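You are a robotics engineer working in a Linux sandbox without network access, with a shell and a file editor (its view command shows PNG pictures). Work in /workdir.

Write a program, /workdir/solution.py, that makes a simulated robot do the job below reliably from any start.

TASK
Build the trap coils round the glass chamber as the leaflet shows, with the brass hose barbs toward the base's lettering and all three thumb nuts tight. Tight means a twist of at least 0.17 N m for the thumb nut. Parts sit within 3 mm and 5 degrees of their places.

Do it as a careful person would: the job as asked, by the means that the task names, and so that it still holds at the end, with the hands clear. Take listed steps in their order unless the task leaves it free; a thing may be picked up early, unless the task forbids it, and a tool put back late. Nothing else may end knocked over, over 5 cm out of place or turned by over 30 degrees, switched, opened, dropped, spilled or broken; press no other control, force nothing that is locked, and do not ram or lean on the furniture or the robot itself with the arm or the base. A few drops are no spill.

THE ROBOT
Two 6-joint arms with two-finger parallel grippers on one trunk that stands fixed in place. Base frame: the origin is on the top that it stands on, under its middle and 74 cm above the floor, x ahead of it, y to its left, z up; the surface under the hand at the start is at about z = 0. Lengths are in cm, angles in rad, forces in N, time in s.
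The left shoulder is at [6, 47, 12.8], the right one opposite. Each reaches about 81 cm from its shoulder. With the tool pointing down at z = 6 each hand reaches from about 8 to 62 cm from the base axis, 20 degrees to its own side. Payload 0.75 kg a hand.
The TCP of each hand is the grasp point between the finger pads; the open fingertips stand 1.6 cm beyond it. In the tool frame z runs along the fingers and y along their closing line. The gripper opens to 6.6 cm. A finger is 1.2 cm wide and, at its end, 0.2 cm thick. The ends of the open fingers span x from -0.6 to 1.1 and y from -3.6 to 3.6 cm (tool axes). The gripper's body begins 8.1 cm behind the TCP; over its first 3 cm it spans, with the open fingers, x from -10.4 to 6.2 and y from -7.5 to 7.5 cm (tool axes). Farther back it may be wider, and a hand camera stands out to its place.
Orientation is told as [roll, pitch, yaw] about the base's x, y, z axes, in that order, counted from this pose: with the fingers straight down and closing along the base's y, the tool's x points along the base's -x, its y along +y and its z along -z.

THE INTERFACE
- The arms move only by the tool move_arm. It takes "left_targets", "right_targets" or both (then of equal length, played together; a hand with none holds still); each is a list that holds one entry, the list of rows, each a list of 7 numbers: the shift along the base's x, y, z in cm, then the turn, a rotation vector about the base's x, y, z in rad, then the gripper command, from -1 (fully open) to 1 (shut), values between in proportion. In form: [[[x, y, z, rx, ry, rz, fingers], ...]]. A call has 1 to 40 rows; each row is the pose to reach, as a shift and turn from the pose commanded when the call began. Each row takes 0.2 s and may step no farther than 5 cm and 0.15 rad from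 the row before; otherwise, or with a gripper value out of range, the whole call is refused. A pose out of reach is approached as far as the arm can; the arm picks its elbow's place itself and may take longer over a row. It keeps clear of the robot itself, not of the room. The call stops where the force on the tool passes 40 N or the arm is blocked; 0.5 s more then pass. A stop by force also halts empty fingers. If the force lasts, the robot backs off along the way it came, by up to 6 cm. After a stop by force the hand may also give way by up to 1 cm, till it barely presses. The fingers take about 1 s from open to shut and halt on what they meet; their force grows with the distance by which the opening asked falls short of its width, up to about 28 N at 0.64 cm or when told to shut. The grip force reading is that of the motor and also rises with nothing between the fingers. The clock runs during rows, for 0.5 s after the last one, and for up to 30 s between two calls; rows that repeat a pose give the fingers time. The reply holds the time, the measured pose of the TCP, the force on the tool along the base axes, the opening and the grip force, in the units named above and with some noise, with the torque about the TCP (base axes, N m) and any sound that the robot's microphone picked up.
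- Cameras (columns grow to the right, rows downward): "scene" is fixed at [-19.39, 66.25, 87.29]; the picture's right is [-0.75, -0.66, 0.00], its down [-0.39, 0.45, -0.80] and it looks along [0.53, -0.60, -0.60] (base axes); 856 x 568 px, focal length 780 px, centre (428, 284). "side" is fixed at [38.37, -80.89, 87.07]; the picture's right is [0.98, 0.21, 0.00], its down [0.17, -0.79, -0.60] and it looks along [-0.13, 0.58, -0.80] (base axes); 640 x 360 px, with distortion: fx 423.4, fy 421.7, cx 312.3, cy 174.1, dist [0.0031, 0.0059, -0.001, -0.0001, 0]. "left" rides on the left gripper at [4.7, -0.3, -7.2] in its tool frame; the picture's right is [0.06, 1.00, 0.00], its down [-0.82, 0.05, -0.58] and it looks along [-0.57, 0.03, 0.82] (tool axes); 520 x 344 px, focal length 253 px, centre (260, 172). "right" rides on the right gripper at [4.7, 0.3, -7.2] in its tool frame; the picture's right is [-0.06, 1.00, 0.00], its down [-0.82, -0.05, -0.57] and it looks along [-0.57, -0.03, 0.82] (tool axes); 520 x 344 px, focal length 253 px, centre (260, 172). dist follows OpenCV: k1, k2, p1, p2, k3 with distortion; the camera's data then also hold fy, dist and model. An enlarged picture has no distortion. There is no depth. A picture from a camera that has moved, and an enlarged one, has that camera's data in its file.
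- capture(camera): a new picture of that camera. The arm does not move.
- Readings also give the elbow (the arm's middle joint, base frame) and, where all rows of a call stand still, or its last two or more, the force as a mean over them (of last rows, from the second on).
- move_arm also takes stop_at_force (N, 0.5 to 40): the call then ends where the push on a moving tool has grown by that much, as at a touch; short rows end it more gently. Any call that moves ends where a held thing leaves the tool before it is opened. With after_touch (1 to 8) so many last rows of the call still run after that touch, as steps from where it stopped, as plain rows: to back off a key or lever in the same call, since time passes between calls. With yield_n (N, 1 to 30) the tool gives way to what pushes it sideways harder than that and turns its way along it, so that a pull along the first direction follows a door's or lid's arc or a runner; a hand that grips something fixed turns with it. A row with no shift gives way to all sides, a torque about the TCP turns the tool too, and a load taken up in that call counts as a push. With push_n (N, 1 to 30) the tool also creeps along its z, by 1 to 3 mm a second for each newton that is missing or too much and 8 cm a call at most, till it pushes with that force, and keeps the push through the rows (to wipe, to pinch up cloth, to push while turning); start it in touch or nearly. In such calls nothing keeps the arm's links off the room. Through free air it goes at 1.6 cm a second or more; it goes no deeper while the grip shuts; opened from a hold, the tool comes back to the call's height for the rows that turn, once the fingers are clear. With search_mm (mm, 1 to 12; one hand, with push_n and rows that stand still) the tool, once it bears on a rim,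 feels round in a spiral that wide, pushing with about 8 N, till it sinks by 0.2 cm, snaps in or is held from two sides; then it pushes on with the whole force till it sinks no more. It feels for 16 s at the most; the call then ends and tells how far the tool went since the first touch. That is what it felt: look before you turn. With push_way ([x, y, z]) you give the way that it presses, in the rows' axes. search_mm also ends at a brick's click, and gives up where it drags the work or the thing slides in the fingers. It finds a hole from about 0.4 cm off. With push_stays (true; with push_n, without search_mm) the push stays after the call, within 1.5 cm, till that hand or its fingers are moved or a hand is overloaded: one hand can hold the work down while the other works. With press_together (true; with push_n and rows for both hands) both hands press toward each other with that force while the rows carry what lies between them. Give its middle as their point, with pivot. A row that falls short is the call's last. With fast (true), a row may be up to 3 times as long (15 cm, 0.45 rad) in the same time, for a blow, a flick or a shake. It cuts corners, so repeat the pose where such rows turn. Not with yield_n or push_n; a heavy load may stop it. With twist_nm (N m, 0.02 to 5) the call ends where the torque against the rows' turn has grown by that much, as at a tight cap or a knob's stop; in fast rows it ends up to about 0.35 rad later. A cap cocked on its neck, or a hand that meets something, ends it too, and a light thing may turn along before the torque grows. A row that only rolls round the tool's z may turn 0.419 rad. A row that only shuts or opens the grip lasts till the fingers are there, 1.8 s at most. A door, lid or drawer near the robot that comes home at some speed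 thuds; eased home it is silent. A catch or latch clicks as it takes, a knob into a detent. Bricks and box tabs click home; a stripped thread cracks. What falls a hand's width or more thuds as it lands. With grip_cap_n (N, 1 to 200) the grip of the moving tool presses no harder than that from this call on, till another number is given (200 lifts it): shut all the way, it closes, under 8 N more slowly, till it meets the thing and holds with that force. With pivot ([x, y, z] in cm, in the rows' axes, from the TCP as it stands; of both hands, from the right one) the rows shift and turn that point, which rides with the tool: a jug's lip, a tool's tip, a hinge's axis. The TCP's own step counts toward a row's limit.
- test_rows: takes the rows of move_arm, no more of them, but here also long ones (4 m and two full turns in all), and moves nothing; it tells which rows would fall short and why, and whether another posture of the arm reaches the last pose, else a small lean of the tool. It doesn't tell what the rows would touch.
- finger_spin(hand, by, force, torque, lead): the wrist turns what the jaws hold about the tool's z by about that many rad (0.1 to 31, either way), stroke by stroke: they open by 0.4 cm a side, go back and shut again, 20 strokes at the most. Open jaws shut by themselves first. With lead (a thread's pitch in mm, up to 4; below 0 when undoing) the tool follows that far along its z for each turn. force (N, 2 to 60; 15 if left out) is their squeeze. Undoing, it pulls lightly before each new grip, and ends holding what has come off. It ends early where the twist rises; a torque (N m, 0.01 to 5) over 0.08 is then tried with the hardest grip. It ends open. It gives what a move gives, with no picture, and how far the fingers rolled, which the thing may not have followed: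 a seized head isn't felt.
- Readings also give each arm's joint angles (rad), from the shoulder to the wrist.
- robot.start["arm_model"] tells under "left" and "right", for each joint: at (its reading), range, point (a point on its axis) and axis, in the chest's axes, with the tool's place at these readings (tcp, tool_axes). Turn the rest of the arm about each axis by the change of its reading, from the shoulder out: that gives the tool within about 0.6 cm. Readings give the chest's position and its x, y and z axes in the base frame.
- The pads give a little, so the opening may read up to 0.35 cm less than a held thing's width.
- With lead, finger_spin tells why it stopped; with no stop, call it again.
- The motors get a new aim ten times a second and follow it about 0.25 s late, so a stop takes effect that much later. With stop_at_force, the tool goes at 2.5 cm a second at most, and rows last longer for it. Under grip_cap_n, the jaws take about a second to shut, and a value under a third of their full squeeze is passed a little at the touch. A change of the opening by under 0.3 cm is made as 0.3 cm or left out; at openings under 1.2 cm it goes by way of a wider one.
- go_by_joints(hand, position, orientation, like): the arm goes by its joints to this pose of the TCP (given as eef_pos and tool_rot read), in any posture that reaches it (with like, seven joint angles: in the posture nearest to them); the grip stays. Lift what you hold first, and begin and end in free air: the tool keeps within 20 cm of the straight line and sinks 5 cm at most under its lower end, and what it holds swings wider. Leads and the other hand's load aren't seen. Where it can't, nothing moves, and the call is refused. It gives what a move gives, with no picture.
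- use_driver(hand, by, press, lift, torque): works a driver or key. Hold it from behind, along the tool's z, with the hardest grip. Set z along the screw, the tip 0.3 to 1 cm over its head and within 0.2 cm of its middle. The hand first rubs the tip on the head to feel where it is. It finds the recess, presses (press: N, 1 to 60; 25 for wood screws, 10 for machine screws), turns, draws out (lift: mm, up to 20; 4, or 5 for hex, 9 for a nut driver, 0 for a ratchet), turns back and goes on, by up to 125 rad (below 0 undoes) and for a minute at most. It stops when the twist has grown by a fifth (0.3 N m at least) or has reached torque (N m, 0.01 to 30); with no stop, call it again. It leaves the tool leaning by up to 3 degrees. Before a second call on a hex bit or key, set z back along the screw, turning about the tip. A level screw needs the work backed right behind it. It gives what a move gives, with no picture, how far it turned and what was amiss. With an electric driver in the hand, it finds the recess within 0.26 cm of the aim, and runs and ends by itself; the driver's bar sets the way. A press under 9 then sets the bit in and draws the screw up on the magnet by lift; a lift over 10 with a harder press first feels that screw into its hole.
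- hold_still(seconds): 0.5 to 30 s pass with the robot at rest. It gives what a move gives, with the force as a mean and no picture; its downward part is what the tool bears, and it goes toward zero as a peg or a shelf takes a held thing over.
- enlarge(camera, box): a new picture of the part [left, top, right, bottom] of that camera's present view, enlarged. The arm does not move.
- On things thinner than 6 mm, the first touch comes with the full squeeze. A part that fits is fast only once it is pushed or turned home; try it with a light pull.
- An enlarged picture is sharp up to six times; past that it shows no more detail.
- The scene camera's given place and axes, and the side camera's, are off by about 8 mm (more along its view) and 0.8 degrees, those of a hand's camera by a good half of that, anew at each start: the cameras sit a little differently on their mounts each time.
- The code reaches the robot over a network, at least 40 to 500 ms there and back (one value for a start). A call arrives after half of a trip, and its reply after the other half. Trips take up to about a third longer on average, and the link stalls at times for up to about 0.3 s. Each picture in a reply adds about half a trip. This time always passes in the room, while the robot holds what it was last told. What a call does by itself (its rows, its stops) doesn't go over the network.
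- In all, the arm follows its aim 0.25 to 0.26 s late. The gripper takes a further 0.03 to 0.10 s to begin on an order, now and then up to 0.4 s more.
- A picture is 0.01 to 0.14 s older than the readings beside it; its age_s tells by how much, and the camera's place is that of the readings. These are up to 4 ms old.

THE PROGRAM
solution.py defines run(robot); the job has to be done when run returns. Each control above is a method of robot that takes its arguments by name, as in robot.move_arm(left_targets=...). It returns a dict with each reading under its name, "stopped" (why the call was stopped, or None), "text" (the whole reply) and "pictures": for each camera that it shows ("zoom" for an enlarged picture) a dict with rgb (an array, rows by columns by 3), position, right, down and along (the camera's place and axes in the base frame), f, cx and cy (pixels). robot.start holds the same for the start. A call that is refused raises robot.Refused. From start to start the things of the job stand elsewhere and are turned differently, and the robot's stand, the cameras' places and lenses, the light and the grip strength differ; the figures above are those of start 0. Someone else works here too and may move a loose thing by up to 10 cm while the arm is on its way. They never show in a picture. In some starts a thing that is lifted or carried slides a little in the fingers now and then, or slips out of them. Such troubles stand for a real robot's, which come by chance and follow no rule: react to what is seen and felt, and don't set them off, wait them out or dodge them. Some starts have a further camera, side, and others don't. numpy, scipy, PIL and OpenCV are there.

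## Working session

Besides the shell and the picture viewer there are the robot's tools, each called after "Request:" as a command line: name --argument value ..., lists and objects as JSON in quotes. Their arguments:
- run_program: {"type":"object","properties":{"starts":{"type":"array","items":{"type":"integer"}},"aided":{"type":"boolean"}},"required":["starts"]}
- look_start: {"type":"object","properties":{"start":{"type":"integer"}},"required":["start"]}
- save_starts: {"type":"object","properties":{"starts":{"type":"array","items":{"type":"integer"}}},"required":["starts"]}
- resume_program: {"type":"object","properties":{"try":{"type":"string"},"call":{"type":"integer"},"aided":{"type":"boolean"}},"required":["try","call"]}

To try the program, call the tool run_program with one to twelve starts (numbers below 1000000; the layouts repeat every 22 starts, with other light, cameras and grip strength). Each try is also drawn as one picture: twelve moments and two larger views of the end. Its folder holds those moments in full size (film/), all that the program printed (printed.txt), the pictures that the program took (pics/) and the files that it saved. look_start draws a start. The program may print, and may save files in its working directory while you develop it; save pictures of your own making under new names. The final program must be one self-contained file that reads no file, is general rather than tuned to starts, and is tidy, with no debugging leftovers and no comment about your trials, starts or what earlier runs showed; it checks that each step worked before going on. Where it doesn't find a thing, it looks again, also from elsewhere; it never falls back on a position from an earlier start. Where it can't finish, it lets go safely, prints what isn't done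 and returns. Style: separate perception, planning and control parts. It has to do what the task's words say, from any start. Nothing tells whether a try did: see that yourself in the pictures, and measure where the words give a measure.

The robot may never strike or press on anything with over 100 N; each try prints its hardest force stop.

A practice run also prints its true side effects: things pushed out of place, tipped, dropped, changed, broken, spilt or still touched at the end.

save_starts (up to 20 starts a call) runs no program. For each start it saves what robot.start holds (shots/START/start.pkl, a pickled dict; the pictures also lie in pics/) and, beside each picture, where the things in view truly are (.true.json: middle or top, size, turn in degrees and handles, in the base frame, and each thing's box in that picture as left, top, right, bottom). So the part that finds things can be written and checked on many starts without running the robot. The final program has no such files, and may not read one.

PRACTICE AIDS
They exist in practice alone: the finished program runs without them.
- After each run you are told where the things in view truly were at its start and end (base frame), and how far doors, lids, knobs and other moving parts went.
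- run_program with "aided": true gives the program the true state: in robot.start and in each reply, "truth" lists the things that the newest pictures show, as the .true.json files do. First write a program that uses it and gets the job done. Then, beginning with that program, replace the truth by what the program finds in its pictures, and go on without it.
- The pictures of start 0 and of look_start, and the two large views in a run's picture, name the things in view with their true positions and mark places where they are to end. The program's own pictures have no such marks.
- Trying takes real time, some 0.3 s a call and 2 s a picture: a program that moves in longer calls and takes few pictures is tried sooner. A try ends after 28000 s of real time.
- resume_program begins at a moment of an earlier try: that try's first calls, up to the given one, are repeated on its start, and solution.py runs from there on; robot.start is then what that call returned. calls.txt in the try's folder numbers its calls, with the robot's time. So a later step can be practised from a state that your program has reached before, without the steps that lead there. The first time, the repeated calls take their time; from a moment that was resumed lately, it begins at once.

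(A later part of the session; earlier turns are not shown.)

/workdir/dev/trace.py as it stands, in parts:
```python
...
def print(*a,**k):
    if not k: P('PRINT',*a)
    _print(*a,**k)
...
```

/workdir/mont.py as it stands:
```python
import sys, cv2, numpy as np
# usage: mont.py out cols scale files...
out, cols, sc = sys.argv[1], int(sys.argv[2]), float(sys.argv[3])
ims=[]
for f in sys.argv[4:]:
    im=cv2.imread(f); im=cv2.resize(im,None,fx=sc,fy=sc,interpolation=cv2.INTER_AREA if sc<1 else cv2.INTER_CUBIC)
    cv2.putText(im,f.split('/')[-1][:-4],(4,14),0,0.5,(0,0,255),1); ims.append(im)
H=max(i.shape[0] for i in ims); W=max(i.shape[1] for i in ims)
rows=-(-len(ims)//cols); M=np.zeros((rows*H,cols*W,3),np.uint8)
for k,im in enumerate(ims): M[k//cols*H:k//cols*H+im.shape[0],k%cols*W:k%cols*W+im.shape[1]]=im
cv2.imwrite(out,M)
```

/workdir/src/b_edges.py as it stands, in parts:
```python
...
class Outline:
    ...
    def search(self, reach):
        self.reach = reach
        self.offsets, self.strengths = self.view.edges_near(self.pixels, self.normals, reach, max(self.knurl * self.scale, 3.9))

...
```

Request:
run_program --starts '[3,14,19,5]' --aided true

```text
start 3: the program ran to its end; ended at 1035 s after 594 calls; force stops 0; side effects: none; picture: runs/029_start3/film.png
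truly, at the start (base frame, cm): cooling plate middle [12.9, -13.3, 0.5], turned -53.0 degrees; magnet coil middle [42.3, -4.6, 0.9], turned -104.0 degrees; cooling plate middle [24.6, -37.3, 0.5], turned -80.0 degrees; magnet coil middle [45.0, -35.1, 0.9], turned -94.0 degrees; glass trap chamber middle [49.0, -51.0, 3.5], turned 60.0 degrees; spacer middle [29.2, 3.4, 1.8], turned 13.0 degrees; spacer middle [52.2, 6.1, 1.8], turned -154.0 degrees; spacer middle [37.2, 16.8, 1.8], turned -121.0 degrees; thumb nut middle [45.1, -26.3, 0.7], turned -87.0 degrees; thumb nut middle [34.8, -48.3, 0.7], turned 163.0 degrees; thumb nut middle [22.6, -48.5, 0.7], turned -170.0 degrees; narrow shield tube middle [45.8, 50.3, 4.5], turned -90.0 degrees; heater sleeve middle [35.8, 47.8, 2.9], turned -90.0 degrees; wide shield lid middle [28.8, 57.3, 0.8], turned -90.0 degrees; leaflet middle [62.2, 35.3, 13.3], turned -90.0 degrees; swab tube middle [31.3, -66.0, 4.9], turned -90.0 degrees
truly, at the end (base frame, cm): cooling plate middle [34.9, -18.7, 1.5], turned -90.0 degrees; magnet coil middle [35.7, -18.8, 2.9], turned -90.0 degrees; cooling plate middle [24.6, -37.3, 0.5], turned -80.0 degrees; magnet coil middle [45.0, -35.1, 0.9], turned -94.0 degrees; glass trap chamber middle [50.0, -54.0, 1.2], turned 14.0 degrees; spacer middle [29.2, 3.4, 1.8], turned 13.0 degrees; spacer middle [52.2, 6.1, 1.8], turned -154.0 degrees; spacer middle [37.2, 16.8, 1.8], turned -121.0 degrees; thumb nut middle [45.1, -26.3, 0.7], turned -87.0 degrees; thumb nut middle [34.8, -48.3, 0.7], turned 163.0 degrees; thumb nut middle [22.6, -48.5, 0.7], turned -170.0 degrees; heater sleeve middle [35.8, 47.8, 2.9], turned -90.0 degrees; narrow shield tube middle [45.8, 50.3, 4.5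], turned -90.0 degrees; wide shield lid middle [28.8, 57.3, 0.8], turned -90.0 degrees; swab tube middle [31.3, -66.0, 4.9], turned -90.0 degrees; lens brush middle [23.8, -66.0, 5.2], turned -90.0 degrees
glass chamber: injected drop
glass chamber: no glass chamber is to be seen on the table
glass chamber: no glass chamber is to be seen on the table
glass chamber: no glass chamber is to be seen on the table
glass chamber: no glass chamber is to be seen on the table
glass chamber: no glass chamber is to be seen on the table
glass chamber: no glass chamber is to be seen on the table
glass chamber: the glass chamber is not where it was seen
glass chamber: no glass chamber is to be seen on the table
Stopping: the glass chamber could not be placed
Not done: place the glass chamber; place the spacer 1; place the spacer 2; place the spacer 3; place the upper coil; place the upper cooling plate; place the thumb nut 1; place the thumb nut 2; place the thumb nut 3; tighten thumb nut 1; tighten thumb nut 2; tighten thumb nut 3

start 14: the program ran to its end; ended at 2686 s after 1414 calls; force stops 0; side effects: vc solenoid tipped; tc nut on the floor; vc solenoid was pushed out of place; picture: runs/029_start14/film.png
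truly, at the start (base frame, cm): cooling plate middle [19.9, -2.1, 0.5], turned 15.0 degrees; magnet coil middle [42.2, -1.6, 0.9], turned 93.0 degrees; cooling plate middle [20.7, -29.6, 0.5], turned -131.0 degrees; magnet coil middle [43.6, -47.2, 0.9], turned -149.0 degrees; glass trap chamber middle [54.4, -46.7, 3.5], turned 46.0 degrees; spacer middle [18.9, -13.8, 1.8], turned -58.0 degrees; spacer middle [34.1, 8.6, 1.8], turned -124.0 degrees; spacer middle [26.9, 13.6, 1.8], turned 93.0 degrees; thumb nut middle [39.0, -35.5, 0.7], turned -148.0 degrees; thumb nut middle [22.9, -49.8, 0.7], turned 123.0 degrees; thumb nut middle [19.8, -44.7, 0.7], turned -76.0 degrees; narrow shield tube middle [45.8, 50.3, 4.5], turned -90.0 degrees; heater sleeve middle [35.8, 47.8, 2.9], turned -90.0 degrees; swab tube middle [31.3, -66.0, 4.9], turned -90.0 degrees; wide shield lid middle [28.8, 57.2, 0.8], turned -90.0 degrees; dropper bottle middle [38.3, -66.0, 4.5], turned -90.0 degrees
truly, at the end (base frame, cm): cooling plate middle [34.8, -18.8, 1.5], turned -90.0 degrees; magnet coil middle [34.3, -17.9, 8.3], turned 30.0 degrees; cooling plate middle [34.9, -18.7, 9.7], turned -90.0 degrees; magnet coil middle [35.7, -18.8, 2.9], turned -90.0 degrees; glass trap chamber middle [34.8, -18.7, 4.5], turned 180.0 degrees; spacer middle [40.0, -18.8, 5.6], turned -72.0 degrees; spacer middle [32.2, -14.3, 5.6], turned -139.0 degrees; spacer middle [32.2, -23.3, 5.6], turned 67.0 degrees; thumb nut middle [32.2, -14.2, 11.4], turned -65.0 degrees; thumb nut middle [40.0, -18.7, 11.4], turned 137.0 degrees; thumb nut middle [-75.2, -6.9, -72.7], turned 12.0 degrees; heater sleeve middle [35.8, 47.8, 2.9], turned -90.0 degrees; narrow shield tube middle [45.8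, 50.3, 4.5], turned -90.0 degrees; wide shield lid middle [28.8, 57.2, 0.8], turned -90.0 degrees; swab tube middle [31.3, -66.0, 4.9], turned -90.0 degrees; lens brush middle [23.8, -66.0, 5.2], turned -90.0 degrees
glass chamber: injected drop
thumb nut 1: injected drop
thumb nut 1: the thumb nut lies the other way up
thumb nut 1: the thumb nut is not where it was seen
thumb nut 1: the thumb nut lies the other way up
thumb nut 1: injected drop
thumb nut 1: the thumb nut lies the other way up
thumb nut 2: the thumb nut is not where it was seen
thumb nut 2: the thumb nut lies the other way up
thumb nut 2: the thumb nut is not where it was seen
thumb nut 2: the thumb nut lies the other way up
thumb nut 2: stopped in row 24 (right hand): the held thing left the tool; the commanded pose is now the measured one
thumb nut 3: the thumb nut is not where it was seen
thumb nut 3: no thumb nut is to be seen on the table
thumb nut 3: the thumb nut is not where it was seen
thumb nut 3: no thumb nut is to be seen on the table
thumb nut 3: the thumb nut is not where it was seen
thumb nut 3: the thumb nut is not where it was seen
thumb nut 3: no thumb nut is to be seen on the table
thumb nut 3: the thumb nut is not where it was seen
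thumb nut 3: no thumb nut is to be seen on the table
Stopping: the thumb nut 3 could not be placed
Not done: place the thumb nut 3; tighten thumb nut 1; tighten thumb nut 2; tighten thumb nut 3

start 19: the program ran to its end; ended at 995 s after 461 calls; force stops 1, the hardest at 46 N; side effects: none; picture: runs/029_start19/film.png
truly, at the start (base frame, cm): cooling plate middle [30.1, -0.1, 0.5], turned -91.0 degrees; magnet coil middle [45.7, -3.2, 0.9], turned -88.0 degrees; cooling plate middle [11.8, -20.5, 0.5], turned -56.0 degrees; magnet coil middle [61.1, -51.1, 0.9], turned -128.0 degrees; glass trap chamber middle [21.9, -52.5, 3.5], turned 65.0 degrees; spacer middle [32.4, -10.8, 1.8], turned -66.0 degrees; spacer middle [31.1, 13.9, 1.8], turned 136.0 degrees; spacer middle [11.5, 0.2, 1.8], turned 52.0 degrees; thumb nut middle [38.1, -33.2, 0.7], turned 178.0 degrees; thumb nut middle [31.5, -41.2, 0.7], turned -174.0 degrees; thumb nut middle [46.1, -43.2, 0.7], turned 105.0 degrees; narrow shield tube middle [45.8, 50.3, 4.5], turned -90.0 degrees; heater sleeve middle [35.8, 47.8, 2.9], turned -90.0 degrees; wide shield lid middle [28.8, 57.2, 0.8], turned -90.0 degrees; leaflet middle [62.2, 35.3, 13.3], turned -90.0 degrees; copper solenoid middle [36.8, 21.8, 3.8], turned -90.0 degrees
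truly, at the end (base frame, cm): cooling plate middle [30.1, -0.1, 0.5], turned -91.0 degrees; magnet coil middle [35.8, -18.8, 2.9], turned -90.0 degrees; cooling plate middle [34.9, -18.7, 1.5], turned -90.0 degrees; magnet coil middle [61.1, -51.1, 0.9], turned -128.0 degrees; glass trap chamber middle [20.9, -55.6, 1.2], turned -28.0 degrees; spacer middle [32.4, -10.8, 1.8], turned -66.0 degrees; spacer middle [31.1, 13.9, 1.8], turned 136.0 degrees; spacer middle [11.5, 0.2, 1.8], turned 52.0 degrees; thumb nut middle [38.1, -33.2, 0.7], turned 178.0 degrees; thumb nut middle [31.5, -41.2, 0.7], turned -174.0 degrees; thumb nut middle [46.1, -43.2, 0.7], turned 105.0 degrees; heater sleeve middle [35.8, 47.8, 2.9], turned -90.0 degrees; narrow shield tube middle [45.8, 50.3, 4.5], turned -90.0 degrees; swab tube middle [31.3, -66.0, 4.9], turned -90.0 degrees; wide shield lid middle [28.8, 57.2, 0.8], turned -90.0 degrees; lens brush middle [23.8, -66.0, 5.2], turned -90.0 degrees
glass chamber: injected drop
glass chamber: no glass chamber is to be seen on the table
glass chamber: no glass chamber is to be seen on the table
glass chamber: the fingers closed to 2.6 cm, which is not the glass chamber's width
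glass chamber: stopped in row 1 (left hand): the force on the tool passed its limit at 46 N (the readings are from after the stop); the commanded pose is now the measured one
glass chamber: no glass chamber is to be seen on the table
glass chamber: no glass chamber is to be seen on the table
glass chamber: no glass chamber is to be seen on the table
glass chamber: no glass chamber is to be seen on the table
Stopping: the glass chamber could not be placed
Not done: place the glass chamber; place the spacer 1; place the spacer 2; place the spacer 3; place the upper coil; place the upper cooling plate; place the thumb nut 1; place the thumb nut 2; place the thumb nut 3; tighten thumb nut 1; tighten thumb nut 2; tighten thumb nut 3

start 5: the program ran to its end; ended at 1934 s after 866 calls; force stops 0; side effects: none; picture: runs/029_start5/film.png
truly, at the start (base frame, cm): cooling plate middle [19.5, -2.6, 0.5], turned -134.0 degrees; magnet coil middle [39.7, -3.3, 0.9], turned 70.0 degrees; cooling plate middle [23.3, -42.6, 0.5], turned 178.0 degrees; magnet coil middle [39.4, -39.8, 0.9], turned -91.0 degrees; glass trap chamber middle [25.1, -29.9, 3.5], turned 11.0 degrees; spacer middle [24.4, -13.9, 1.8], turned -83.0 degrees; spacer middle [30.1, 3.5, 1.8], turned 10.0 degrees; spacer middle [10.8, 8.5, 1.8], turned 71.0 degrees; thumb nut middle [14.2, -26.8, 0.7], turned -156.0 degrees; thumb nut middle [48.1, -16.9, 0.7], turned -92.0 degrees; thumb nut middle [50.0, -44.9, 0.7], turned -3.0 degrees; narrow shield tube middle [45.8, 50.3, 4.5], turned -90.0 degrees; heater sleeve middle [35.8, 47.8, 2.9], turned -90.0 degrees; leaflet middle [62.2, 35.3, 13.3], turned -90.0 degrees; copper solenoid middle [36.8, 21.8, 3.8], turned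 -90.0 degrees; swab tube middle [31.3, -66.0, 4.9], turned -90.0 degrees
truly, at the end (base frame, cm): cooling plate middle [34.8, -18.8, 1.5], turned -90.0 degrees; magnet coil middle [39.7, -3.3, 0.9], turned 70.0 degrees; cooling plate middle [23.3, -42.6, 0.5], turned 178.0 degrees; magnet coil middle [35.7, -18.7, 2.9], turned -90.0 degrees; glass trap chamber middle [34.8, -18.7, 4.5], turned -19.0 degrees; spacer middle [40.0, -18.7, 5.6], turned -158.0 degrees; spacer middle [32.2, -23.2, 5.6], turned -5.0 degrees; spacer middle [32.3, -14.2, 5.6], turned 22.0 degrees; thumb nut middle [14.2, -26.8, 0.7], turned -156.0 degrees; thumb nut middle [48.1, -16.9, 0.7], turned -92.0 degrees; thumb nut middle [50.0, -44.9, 0.7], turned -3.0 degrees; heater sleeve middle [35.8, 47.8, 2.9], turned -90.0 degrees; narrow shield tube middle [45.8, 50.3, 4.5], turned -90.0 degrees; wide shield lid middle [28.8, 57.3, 0.8], turned -90.0 degrees; swab tube middle [31.3, -66.0, 4.9], turned -90.0 degrees; lens brush middle [23.8, -66.0, 5.2], turned -90.0 degrees
glass chamber: injected drop
glass chamber: the fingers closed to 1.5 cm, which is not the glass chamber's width
glass chamber: the glass chamber is not where it was seen
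spacer 3: the spacer has not come to rest in its place
spacer 3: no spacer is to be seen on the table
spacer 3: no spacer is to be seen on the table
spacer 3: no spacer is to be seen on the table
spacer 3: no spacer is to be seen on the table
spacer 3: no spacer is to be seen on the table
spacer 3: no spacer is to be seen on the table
spacer 3: no spacer is to be seen on the table
spacer 3: no spacer is to be seen on the table
Stopping: the spacer 3 could not be placed
Not done: place the spacer 3; place the upper coil; place the upper cooling plate; place the thumb nut 1; place the thumb nut 2; place the thumb nut 3; tighten thumb nut 1; tighten thumb nut 2; tighten thumb nut 3
```

```bash
cd /workdir && awk '/CK.*glass/,/END/' runs/029_start5/out.txt | grep -vE "sight|push miss|slide miss|BACK_OFF|LOOK_R" | cut -c1-190 | head -75
```

```text
[318] CK 206 glass chamber
[318] TAKE right glass chamber [ -9.66 -11.16] cost 0.09 lean 0 part in tool [0.2 0.  6.9] q [ 41.   1. 122.  -0.  56.  -3.] end [0.   0.   1.05] tests 0 0
[324]   locate 0.77 201 [ -9.66 -11.14   0.04] moved [-0.01  0.03] 0.0 tilt 0 low 0.04 d13
[330]   locate 0.84 200 [ -9.68 -11.12   0.03] moved [-0.02  0.01] 0.0 tilt 0 low 0.03 d14
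[342]   held 0.89 159 [-0.    0.18 -0.01] [-0.08 -0.01  0.02] at [ -9.63 -11.15   4.06] tilt 0.2 w 1.92 d15
[353] TRUTH [('glass ', array([-12.2, -13.3,   1.1]), 93)]
[353] PRINT glass chamber: injected drop
[369]   stacked 0.31 197 [-0.11 -0.16  1.07] z 2.07 tilt 0.9 d16
[440] MAP thu0.92[-21.  -8.] coi0.90[ 6. 15.] coo0.89[-12. -24.] spa0.84[-5. 22.] thu0.84[ 15. -26.] spa0.82[-10.   5.] thu0.80[13.  2.] spa0.79[-24.  27.] gla0.65[ -9. -11.]/90
[440] TAKE right glass chamber [ -9.47 -10.99] cost 3.56 lean -0 part in tool [5.6  0.   0.75] q [ 26.   2. 135.  19.  49. 148.] end [-25.75   1.97   1.23] tests 1 1
[456]   locate 0.84 133 [ -9.42 -10.98   1.23] moved [0.05 0.01] -0.8 tilt 92 low -0.05 d17
[460]   locate 0.88 128 [ -9.41 -10.96   1.32] moved [0.01 0.01] -0.1 tilt 92 low 0.03 d18
[479]   settle False 8 [-0.07 -0.09  0.22] [-0.04  0.1  -0.28]
[486]   held 0.91 103 [-0.23  1.47 -0.02] [-0.16 -0.01  0.03] at [ -8.9  -11.19   4.97] tilt 92.0 w 1.92 d19
[486] SET_DOWN right
[497]   held 0.91 103 [0.15 0.3  2.  ] [-0.05  0.01 -0.02] at [-25.8    2.03   3.03] tilt 90.2 w 1.92 d20
[508]   TRUTH [('glass ', array([-24.4,   5.2,   1.2]), 93)] believed [-23.94   5.09   1.24] 90
[512]   locate 0.62 173 [-25.72   2.13   1.12] moved [-0.03  0.07] -0.0 tilt 91 low -0.15 d21
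[512] TAKE right glass chamber [-25.72   2.13] cost 0.92 lean 40 part in tool [4.36 0.   4.36] q [74. 48. 74. 10. 96. 11.] end [-24.   5.   0.] tests 0 0
[520]   locate 0.52 183 [-25.71   2.07   1.83] moved [ 0.   -0.06] 0.0 tilt 102 low -0.52 d22
[525]   locate 0.49 188 [-25.67   2.15   2.28] moved [0.04 0.09] -0.0 tilt 105 low -0.46 d23
[546]   settle False 8 [-1.37  0.6  -0.09] [-0.05 -0.33 -1.24]
[550] PRINT glass chamber: the fingers closed to 1.5 cm, which is not the glass chamber's width
[571]   stacked 0.28 196 [-0.14 -0.08  0.91] z 1.91 tilt 1.4 d24
[642] MAP thu0.91[-21.  -8.] coo0.90[-12. -24.] spa0.89[-10.   5.] coi0.88[ 6. 15.] spa0.87[-5. 22.] spa0.85[-24.  27.] thu0.85[ 15. -26.] thu0.80[13.  2.] gla0.62[-26.   2.]/90 gla0.51[ 2. 
[642] TAKE right glass chamber [-26.11   2.33] cost 0.79 lean 40 part in tool [4.36 0.   4.36] q [76. 49. 72.  8. 97. 12.] end [-24.   5.   0.] tests 0 0
[660]   locate 0.51 205 [-26.03   2.42   1.4 ] moved [0.08 0.09] -0.0 tilt 90 low 0.16 d25
[664]   locate 0.51 204 [-26.02   2.42   1.29] moved [ 0.02 -0.01] -0.1 tilt 91 low 0.04 d26
[674]   held 0.62 154 [-0.78  7.77  0.05] [-0.2  -0.05 -0.13] at [-26.     2.53   5.28] tilt 97.8 w 1.92 d27
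[674] SET_DOWN right
[685]   held 0.70 151 [ 0.18 -5.17  0.  ] [ 0.15  0.02 -0.13] at [-23.87   4.94   1.83] tilt 4.9 w 1.92 d28
[698]   TRUTH [('glass ', array([-24.2,   5.2,   3.5]), 0)] believed [-23.95   5.01   3.5 ] 0
[706]   locate 0.86 198 [-23.86   5.1    0.01] moved [0.09 0.09] 0.0 tilt 0 low 0.01 d29
[798] MAP thu0.91[-21.  -8.] coo0.90[-12. -24.] spa0.89[-10.   5.] coi0.88[ 6. 15.] spa0.87[-5. 22.] spa0.85[-24.  27.] thu0.85[ 15. -26.] thu0.80[13.  2.] gla0.51[ 2. 39.]/90 gla0.62[-24.  
[849] MAP thu0.91[-21.  -8.] coo0.90[-12. -24.] spa0.89[-10.   5.] coi0.88[ 6. 15.] spa0.87[-5. 22.] spa0.85[-24.  27.] thu0.85[ 15. -26.] thu0.80[13.  2.] gla0.51[ 2. 39.]/90 gla0.62[-24.  
[860] TAKE left glass chamber [ 1.51 38.95] cost 0.25 lean 0 part in tool [5.6  0.   0.75] q [ -34.   27.  100.   -0.   53. -115.] end [-19.03  20.75   1.23] tests 0 0
[867]   locate 0.28 172 [ 1.35 40.28  1.18] moved [-0.16  1.33] 1.6 tilt 88 low -0.05 d30
[867] PRINT glass chamber: the glass chamber is not where it was seen
[883]   stacked 0.32 184 [-0.08 -0.19  0.76] z 1.76 tilt 0.9 d31
[954] MAP thu0.90[-21.  -8.] coo0.89[-11. -24.] spa0.86[-10.   5.] coi0.85[ 6. 15.] thu0.85[13.  2.] spa0.83[-24.  27.] thu0.81[ 15. -26.] spa0.78[-5. 22.] gla0.77[-24.   5.]
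[954] TAKE right glass chamber [-23.86   5.04] cost 0.09 lean 0 part in tool [0.2 0.  6.9] q [ 81.  15. 106.  -1.  59.   7.] end [0.   0.   1.05] tests 0 0
[974]   locate 0.88 200 [-23.85   5.09   0.01] moved [0.02 0.05] 0.0 tilt 0 low 0.01 d32
[980]   locate 0.89 200 [-23.86   5.08   0.02] moved [-0.01 -0.01] -0.0 tilt 0 low 0.02 d33
[993]   held 0.84 160 [-1.12 -0.24 -0.01] [ 0.05 -0.13  0.03] at [-23.76   5.14   3.96] tilt 1.2 w 1.92 d34
[993] ENTER right
[1002]   held 0.84 159 [0.02 0.07 0.  ] [-0.01  0.02  0.02] at [0.02 0.08 5.19] tilt 0.1 w 1.92 d35
[1009]   held 0.81 150 [ 0.11  0.14 -0.  ] [ 0.02  0.02 -0.03] at [-0.03  0.09  1.27] tilt 1.2 w 1.92 d36
[1018]   stacked 0.84 189 [-0.02  0.07  0.05] z 1.05 tilt 0.5 d37
[1018] CK 497 spacer 1
[1018] TAKE right spacer [-10.37   4.87] cost 0.16 lean 0 part in tool [0.2 0.  3.4] q [ 61.  25.  99.  -1.  55. -59.] end [5.2  0.   3.85] tests 0 0
[1026]   locate 0.97 178 [-10.36   4.84   0.07] moved [ 0.   -0.03] -0.0 tilt 0 low 0.07 d38
[1033]   locate 0.96 178 [-10.37   4.86   0.06] moved [-0.01  0.01] -0.0 tilt 0 low 0.06 d39
[1046]   held 0.92 86 [ 0.39 -0.01  0.  ] [ 0.01  0.08 -0.02] at [-10.39   4.94   3.99] tilt 0.4 w 1.22 d40
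[1046] ENTER right
[1053]   held 0.99 86 [-0.05  0.36 -0.  ] [ 0.01  0.   -0.04] at [ 5.1   0.03 13.28] tilt 0.2 w 1.22 d41
[1065]   held 0.98 86 [ 0.08 -0.02  0.  ] [-0.    0.    0.01] at [ 5.19  0.1  11.21] tilt 0.8 w 1.22 d42
[1081]   stacked 0.93 162 [-0.05  0.05  0.15] z 3.95 tilt 0.2 d43
[1081] CK 530 spacer 2
[1081] TAKE right spacer [-23.97  27.34] cost 0.17 lean 0 part in tool [0.2 0.  3.4] q [85. 59. 40. -1. 80. -5.] end [-2.6   4.5   3.85] tests 0 0
[1090]   locate 0.98 178 [-23.96  27.31   0.11] moved [ 0.01 -0.03] -0.0 tilt 0 low 0.11 d44
[1095]   locate 0.97 178 [-23.97  27.28   0.11] moved [-0.01 -0.02] -0.0 tilt 0 low 0.10 d45
[1107]   held 0.97 86 [0.05 0.23 0.01] [-0.08 -0.02  0.11] at [-23.99  27.27   3.76] tilt 0.2 w 1.22 d46
[1107] ENTER right
[1115]   held 0.97 86 [-0.08  0.14 -0.  ] [ 0. -0. -0.] at [-2.63  4.64 13.41] tilt 0.3 w 1.22 d47
[1123]   held 0.99 86 [-0.03  0.21 -0.  ] [ 0.02  0.   -0.05] at [-2.52  4.61 11.14] tilt 0.9 w 1.22 d48
[1139]   stacked 0.94 162 [0.04 0.03 0.18] z 3.98 tilt 0.3 d49
[1139] CK 559 spacer 3
[1139] TAKE right spacer [-4.73 22.28] cost 0.21 lean 0 part in tool [0.2 0.  3.4] q [64. 60. 39. -1. 81.  5.] end [-2.6  -4.5   3.85] tests 0 0
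[1148]   locate 0.99 178 [-4.73 22.22  0.11] moved [-0.   -0.05] -0.0 tilt 0 low 0.11 d50
[1154]   locate 1.00 178 [-4.73 22.23  0.09] moved [0.   0.01] -0.0 tilt 0 low 0.09 d51
[1169]   held 0.98 88 [ 0.13  0.42 -0.  ] [ 0.01 -0.05 -0.06] at [-4.8  22.14  3.5 ] tilt 1.0 w 1.28 d52
[1169] ENTER right
[1176]   held 0.90 86 [-0.23 -0.46  0.01] [-0.05 -0.    0.13] at [-2.49 -4.43 13.62] tilt 0.7 w 1.28 d53
[1188]   held 0.87 86 [ 0.12  0.43 -0.01] [ 0.07  0.01 -0.14] at [-2.63 -4.51 10.85] tilt 0.3 w 1.28 d54
[1204]   stacked 0.93 162 [-0.04  0.01  0.28] z 4.08 tilt 0.4 d55
```

```bash
cd /workdir && grep -h -B1 -A0 "stacked" runs/029_start5/out.txt | tail -18 | grep stacked | cut -c1-100; python3 - <<'E'
import glob,re,numpy as np,collections
Z=collections.defaultdict(list)
for f in sorted(glob.glob('/workdir/runs/02[1259]*/out.txt')):
    ck=None; prev=''
    for l in open(f):
        if ' CK ' in l: ck=l.split(' ',3)[3].strip()
        m=re.search(r'stacked (\S+) \d+ \[(.*?)\] z (\S+)',l)
        if m and 'held' in prev and float(m.group(1))>.5: Z[ck.rstrip('123 ')].append([float(x) for x in m.group(2).split()])
        if 'held' in l or 'stacked' in l or 'PRINT' in l: prev=l
for k,v in Z.items():
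    v=np.array(v); print(k,len(v),'z',v[:,2].min(),v[:,2].mean().round(2),v[:,2].max(),'xy',np.hypot(v[:,0],v[:,1]).max().round(2))
E
python3 mont.py pics/t.png 3 0.75 runs/029_start5/d0{21,22,23,25,27,55}_*.jpg
```

```text
[1398]   stacked 0.95 162 [-0.05  0.02  0.35] z 4.15 tilt 0.3 d58
[1490]   stacked 0.92 162 [-0.02  0.02  0.33] z 4.13 tilt 0.3 d59
[1580]   stacked 0.94 162 [-0.05  0.    0.34] z 4.14 tilt 0.3 d60
[1670]   stacked 0.92 164 [-0.06  0.04  0.31] z 4.11 tilt 0.2 d61
[1761]   stacked 0.94 162 [-0.05  0.01  0.33] z 4.13 tilt 0.3 d62
[1850]   stacked 0.91 162 [-0.04  0.03  0.34] z 4.14 tilt 0.2 d63
lower cooling plate 32 z -0.06 -0.01 0.02 xy 0.09
lower coil 32 z -0.06 -0.01 0.04 xy 0.11
glass chamber 30 z -0.02 0.06 0.11 xy 0.12
spacer 90 z 0.04 0.14 0.28 xy 0.12
upper coil 29 z -0.05 0.0 0.04 xy 0.06
upper cooling plate 29 z -0.01 0.02 0.04 xy 0.09
thumb nut 77 z -0.42 0.54 0.62 xy 0.07
```

View /workdir/pics/t.png

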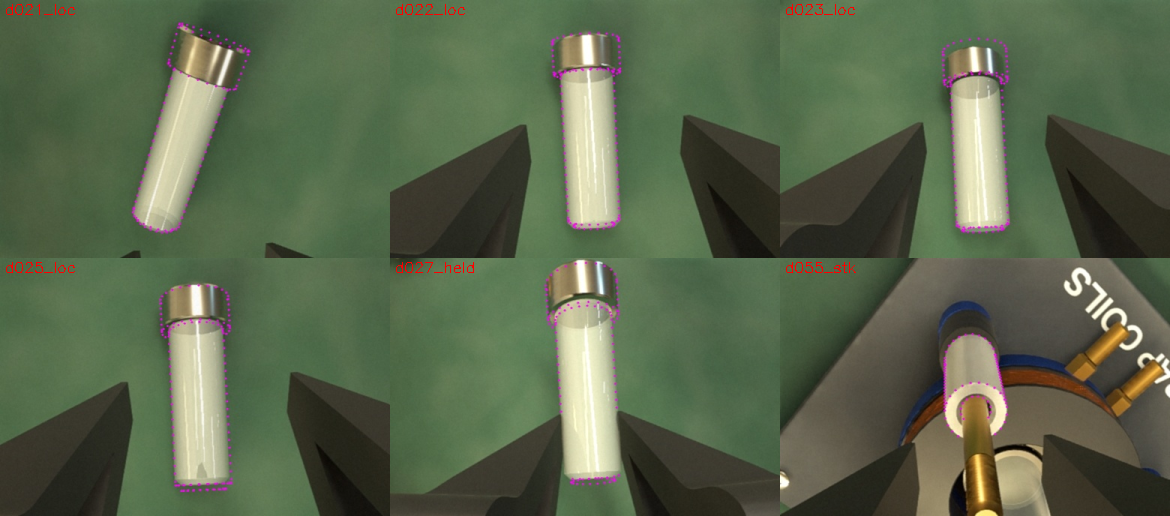

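```bash
cd /workdir && awk '/CK.*thumb nut 1/,/CK.*thumb nut 3/' runs/029_start14/out.txt | grep -vE "sight|push miss|slide miss|BACK_OFF|LOOK_R|stacked|ENTER|SET_DOWN" | cut -c1-175 | sed 's/part in tool \[[^]]*\]//' | tail -n +5| head -90
```

```text
[881]   held 0.94 145 [-0.    0.86  0.02] [-0.08  0.   -0.01] at [  4.31 -16.71   4.1 ] tilt 0.8 w 2.38 d65
[894] TRUTH []
[894] PRINT thumb nut 1: injected drop
[976] MAP thu0.81[-12. -31.] thu0.80[-15. -26.] thu0.80[ -3. -28.] thu0.58[ 3. 43.]/90
[976] TAKE right thumb nut [ -2.72 -27.68] cost 0.07 lean 0  q [ -1.  10. 125.   1.  45. -30.] end [ 5.2  0.  10.7] tests 29 20
[998]   locate 0.71 194 [ -2.68 -27.73  -0.25] moved [ 0.04 -0.05] -0.0 tilt 0 low -0.25 d67
[998] PRINT thumb nut 1: the thumb nut lies the other way up
[998] TAKE right thumb nut [-14.99 -25.96] cost 0.71 lean 20  q [  3.   4. 135.   2.  60.   3.] end [ 5.2  0.  10.7] tests 31 21
[1014]   locate 0.88 172 [-14.99 -25.96   0.06] moved [0.01 0.  ] 0.0 tilt 0 low 0.06 d68
[1020]   locate 0.04 156 [-15.29 -25.49  -0.  ] moved [-0.31  0.47] -0.0 tilt 0 low -0.00 d69
[1020] PRINT thumb nut 1: the thumb nut is not where it was seen
[1101] MAP thu0.86[-12. -31.] thu0.85[ -3. -28.] thu0.81[-12. -19.]
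[1101] TAKE right thumb nut [ -2.72 -27.71] cost 0.02 lean 0  q [ -2.  10. 125.   1.  45.  -1.] end [ 5.2  0.  10.7] tests 22 18
[1121]   locate 0.70 192 [ -2.7  -27.71  -0.23] moved [ 0.02 -0.  ] 0.0 tilt 0 low -0.23 d71
[1121] PRINT thumb nut 1: the thumb nut lies the other way up
[1121] TAKE right thumb nut [-11.71 -19.48] cost 0.02 lean 0  q [ 23.  -2. 138.   1.  44.  -5.] end [ 5.2  0.  10.7] tests 21 18
[1133]   locate 0.83 192 [-11.68 -19.41   0.01] moved [0.04 0.07] 0.0 tilt 0 low 0.01 d72
[1138]   locate 0.84 198 [-11.67 -19.4   -0.  ] moved [0.01 0.01] 0.0 tilt 0 low -0.00 d73
[1146]   held 0.93 134 [-0.64  0.7   0.  ] [ 0.01 -0.02  0.02] at [-11.44 -19.33   4.12] tilt 0.7 w 2.34 d74
[1158] TRUTH []
[1158] PRINT thumb nut 1: injected drop
[1237] MAP thu0.84[ -3. -28.] thu0.82[-12. -31.] thu0.63[ 4. 44.]/90
[1237] TAKE right thumb nut [ -2.74 -27.7 ] cost 0.08 lean 0  q [ -1.  10. 125.   1.  45. -90.] end [ 5.2  0.  10.7] tests 24 16
[1259]   locate 0.66 192 [ -2.66 -27.73  -0.26] moved [ 0.08 -0.03] 0.0 tilt 0 low -0.26 d76
[1259] PRINT thumb nut 1: the thumb nut lies the other way up
[1259] TAKE right thumb nut [-12.03 -31.02] cost 0.78 lean 10  q [ -0.  -4. 141. -13.  47. -65.] end [ 5.2  0.  10.7] tests 22 19
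[1271]   locate 0.92 188 [-11.94 -30.96   0.04] moved [0.09 0.06] 0.0 tilt 0 low 0.04 d77
[1278]   locate 0.85 196 [-11.94 -30.99   0.03] moved [ 0.   -0.03] -0.0 tilt 0 low 0.03 d78
[1290]   held 0.85 152 [ 0.77 -0.76  0.38] [-0.03  0.02  0.02] at [-11.76 -30.95   4.1 ] tilt 1.0 w 2.34 d79
[1298]   held 0.81 153 [-2.54  1.08  0.33] [-0.03 -0.07  0.03] at [ 5.09 -0.08 13.34] tilt 2.9 w 2.34 d80
[1306]   held 0.84 144 [ 2.42 -0.38  0.  ] [ 0.02  0.05 -0.01] at [ 5.16 -0.02 11.  ] tilt 1.9 w 2.34 d81
[1314] CK 853 thumb nut 2
[1402]   travel short [0.42 0.84 0.47] [ 0.26 -0.49  0.73] clock: 1401.7 left_eef_pos: [21.02, -9.32, 19.14] left_tool_rot: [0.488, -0.332, -1.445] left_contact_force: [0.9, -
[1402] MAP thu0.84[ -3. -28.]/173 thu0.63[ 4. 44.]/90
[1451] MAP thu0.84[ -3. -28.]/173 thu0.63[ 4. 44.]/90
[1463] TAKE left thumb nut [ 4.1  44.06] cost 2.11 lean 14  q [ -23.   24.  110.  -30.   40. -145.] end [-20.32  17.56   1.21] tests 0 0
[1471]   locate 0.22 135 [ 3.13 45.32  1.12] moved [-0.97  1.26] -0.0 tilt 77 low 0.03 d83
[1471] PRINT thumb nut 2: the thumb nut is not where it was seen
[1554] MAP thu0.79[ -3. -28.] thu0.47[ 4. 45.]/90
[1554] TAKE right thumb nut [ -2.71 -27.7 ] cost 0.07 lean 0  q [ -1.  10. 125.   1.  45. -90.] end [-2.6  4.5 10.7] tests 0 0
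[1571]   locate 0.69 192 [ -2.69 -27.74  -0.24] moved [ 0.02 -0.04] 0.0 tilt 0 low -0.24 d85
[1571] PRINT thumb nut 2: the thumb nut lies the other way up
[1578] TAKE left thumb nut [ 3.82 44.68] cost 2.75 lean 29  q [-42.  18. 124.  60.  20. 119.] end [-20.56  17.32   1.21] tests 0 0
[1588]   locate 0.50 151 [ 3.31 44.73  1.2 ] moved [-0.51  0.05] 7.6 tilt 88 low 0.01 d86
[1588] PRINT thumb nut 2: the thumb nut is not where it was seen
[1674] MAP thu0.82[ -3. -28.]
[1674] TAKE right thumb nut [ -2.71 -27.72] cost 0.00 lean 0  q [ -2.  10. 124.   1.  45.  -1.] end [-2.6  4.5 10.7] tests 0 0
[1686]   locate 0.72 194 [ -2.67 -27.73  -0.27] moved [ 0.04 -0.  ] 0.0 tilt 0 low -0.27 d88
[1686] PRINT thumb nut 2: the thumb nut lies the other way up
[1686] TAKE right thumb nut [ -2.62 -27.73] cost 1.02 lean 40  q [-2. 37. 96.  0. 87. -0.] end [-9.35 18.    1.21] tests 0 0
[1693]   locate 0.83 195 [ -2.65 -27.68   1.29] moved [-0.02  0.05] 95.1 tilt 176 low -0.08 d89
[1697]   locate 0.78 187 [ -2.65 -27.67   1.23] moved [0.03 0.04] 57.2 tilt 176 low -0.16 d90
[1707]   held 0.81 206 [-0.75  2.64  1.3 ] [0.07 0.04 0.2 ] at [ -2.72 -27.71   5.12] tilt 177.5 w 2.34 d91
[1721]   held 0.84 212 [ 1.13 -2.01 -0.  ] [ 0.   -0.   -0.09] at [-9.2  17.75  3.17] tilt 88.4 w 2.34 d92
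[1733]   TRUTH [('thumb ', array([-11.6,  18.7,   1. ]), 90)] believed [-9.98 17.91  1.21] 90
[1740]   locate 0.77 219 [-8.96 17.79  1.25] moved [ 0.37 -0.12] -1.4 tilt 94 low -0.05 d93
[1740] TAKE right thumb nut [-8.96 17.79] cost 1.19 lean 40  q [ 81.  45.  80. -47.  60. -69.] end [-22.   6.   0.] tests 0 0
[1748]   locate 0.55 217 [-8.91 17.83  1.15] moved [0.05 0.03] 1.8 tilt 97 low -0.21 d94
[1752]   locate 0.83 206 [-9.04 17.81  1.2 ] moved [-0.13 -0.02] 0.2 tilt 90 low -0.01 d95
[1765]   held 0.90 157 [ 0.37 -0.52  3.03] [ 0.04  0.04 -0.08] at [-9.03 17.79  4.83] tilt 89.4 w 2.38 d96
[1772]   STOP stopped in row 24 (right hand): the held thing left the tool; the commanded pose is now th [-21.17   6.35   4.8 ] [0.7, 1.0, 1.8]
[1772] PRINT thumb nut 2: stopped in row 24 (right hand): the held thing left the tool; the commanded pose is now the measured one
[1784]   travel short [ 0.48  0.65 -0.55] [ 0.16  0.21 -0.74] clock: 1783.5 left_eef_pos: [29.62, 46.54, 33.13] left_tool_rot: [-0.028, -0.014, -0.037] left_contact_force: [-0
[1856] MAP thu0.87[-22.   6.] thu0.32[ 4. 44.]/90
[1856] TAKE right thumb nut [-21.8    5.96] cost 0.01 lean 0  q [ 76.  22. 107.  -0.  50.   3.] end [-2.6  4.5 10.7] tests 0 0
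[1871]   locate 0.86 194 [-21.76   6.05   0.03] moved [0.03 0.09] 0.0 tilt 0 low 0.03 d98
[1878]   locate 0.86 200 [-21.78   6.05   0.02] moved [-0.01  0.  ] 0.0 tilt 0 low 0.02 d99
[1889]   held 0.83 138 [ 0.91 -0.3   0.02] [-0.01  0.05  0.  ] at [-21.8    5.98   3.92] tilt 0.9 w 2.34 d100
[1896]   held 0.94 136 [-0.51 -0.04 -0.03] [ 0.01 -0.    0.  ] at [-2.77  4.36 13.48] tilt 0.5 w 2.34 d101
[1907]   held 0.99 128 [-0.1   0.73 -0.03] [-0.03 -0.    0.03] at [-2.62  4.51 11.18] tilt 0.3 w 2.34 d102
[1915] CK 1107 thumb nut 3
```

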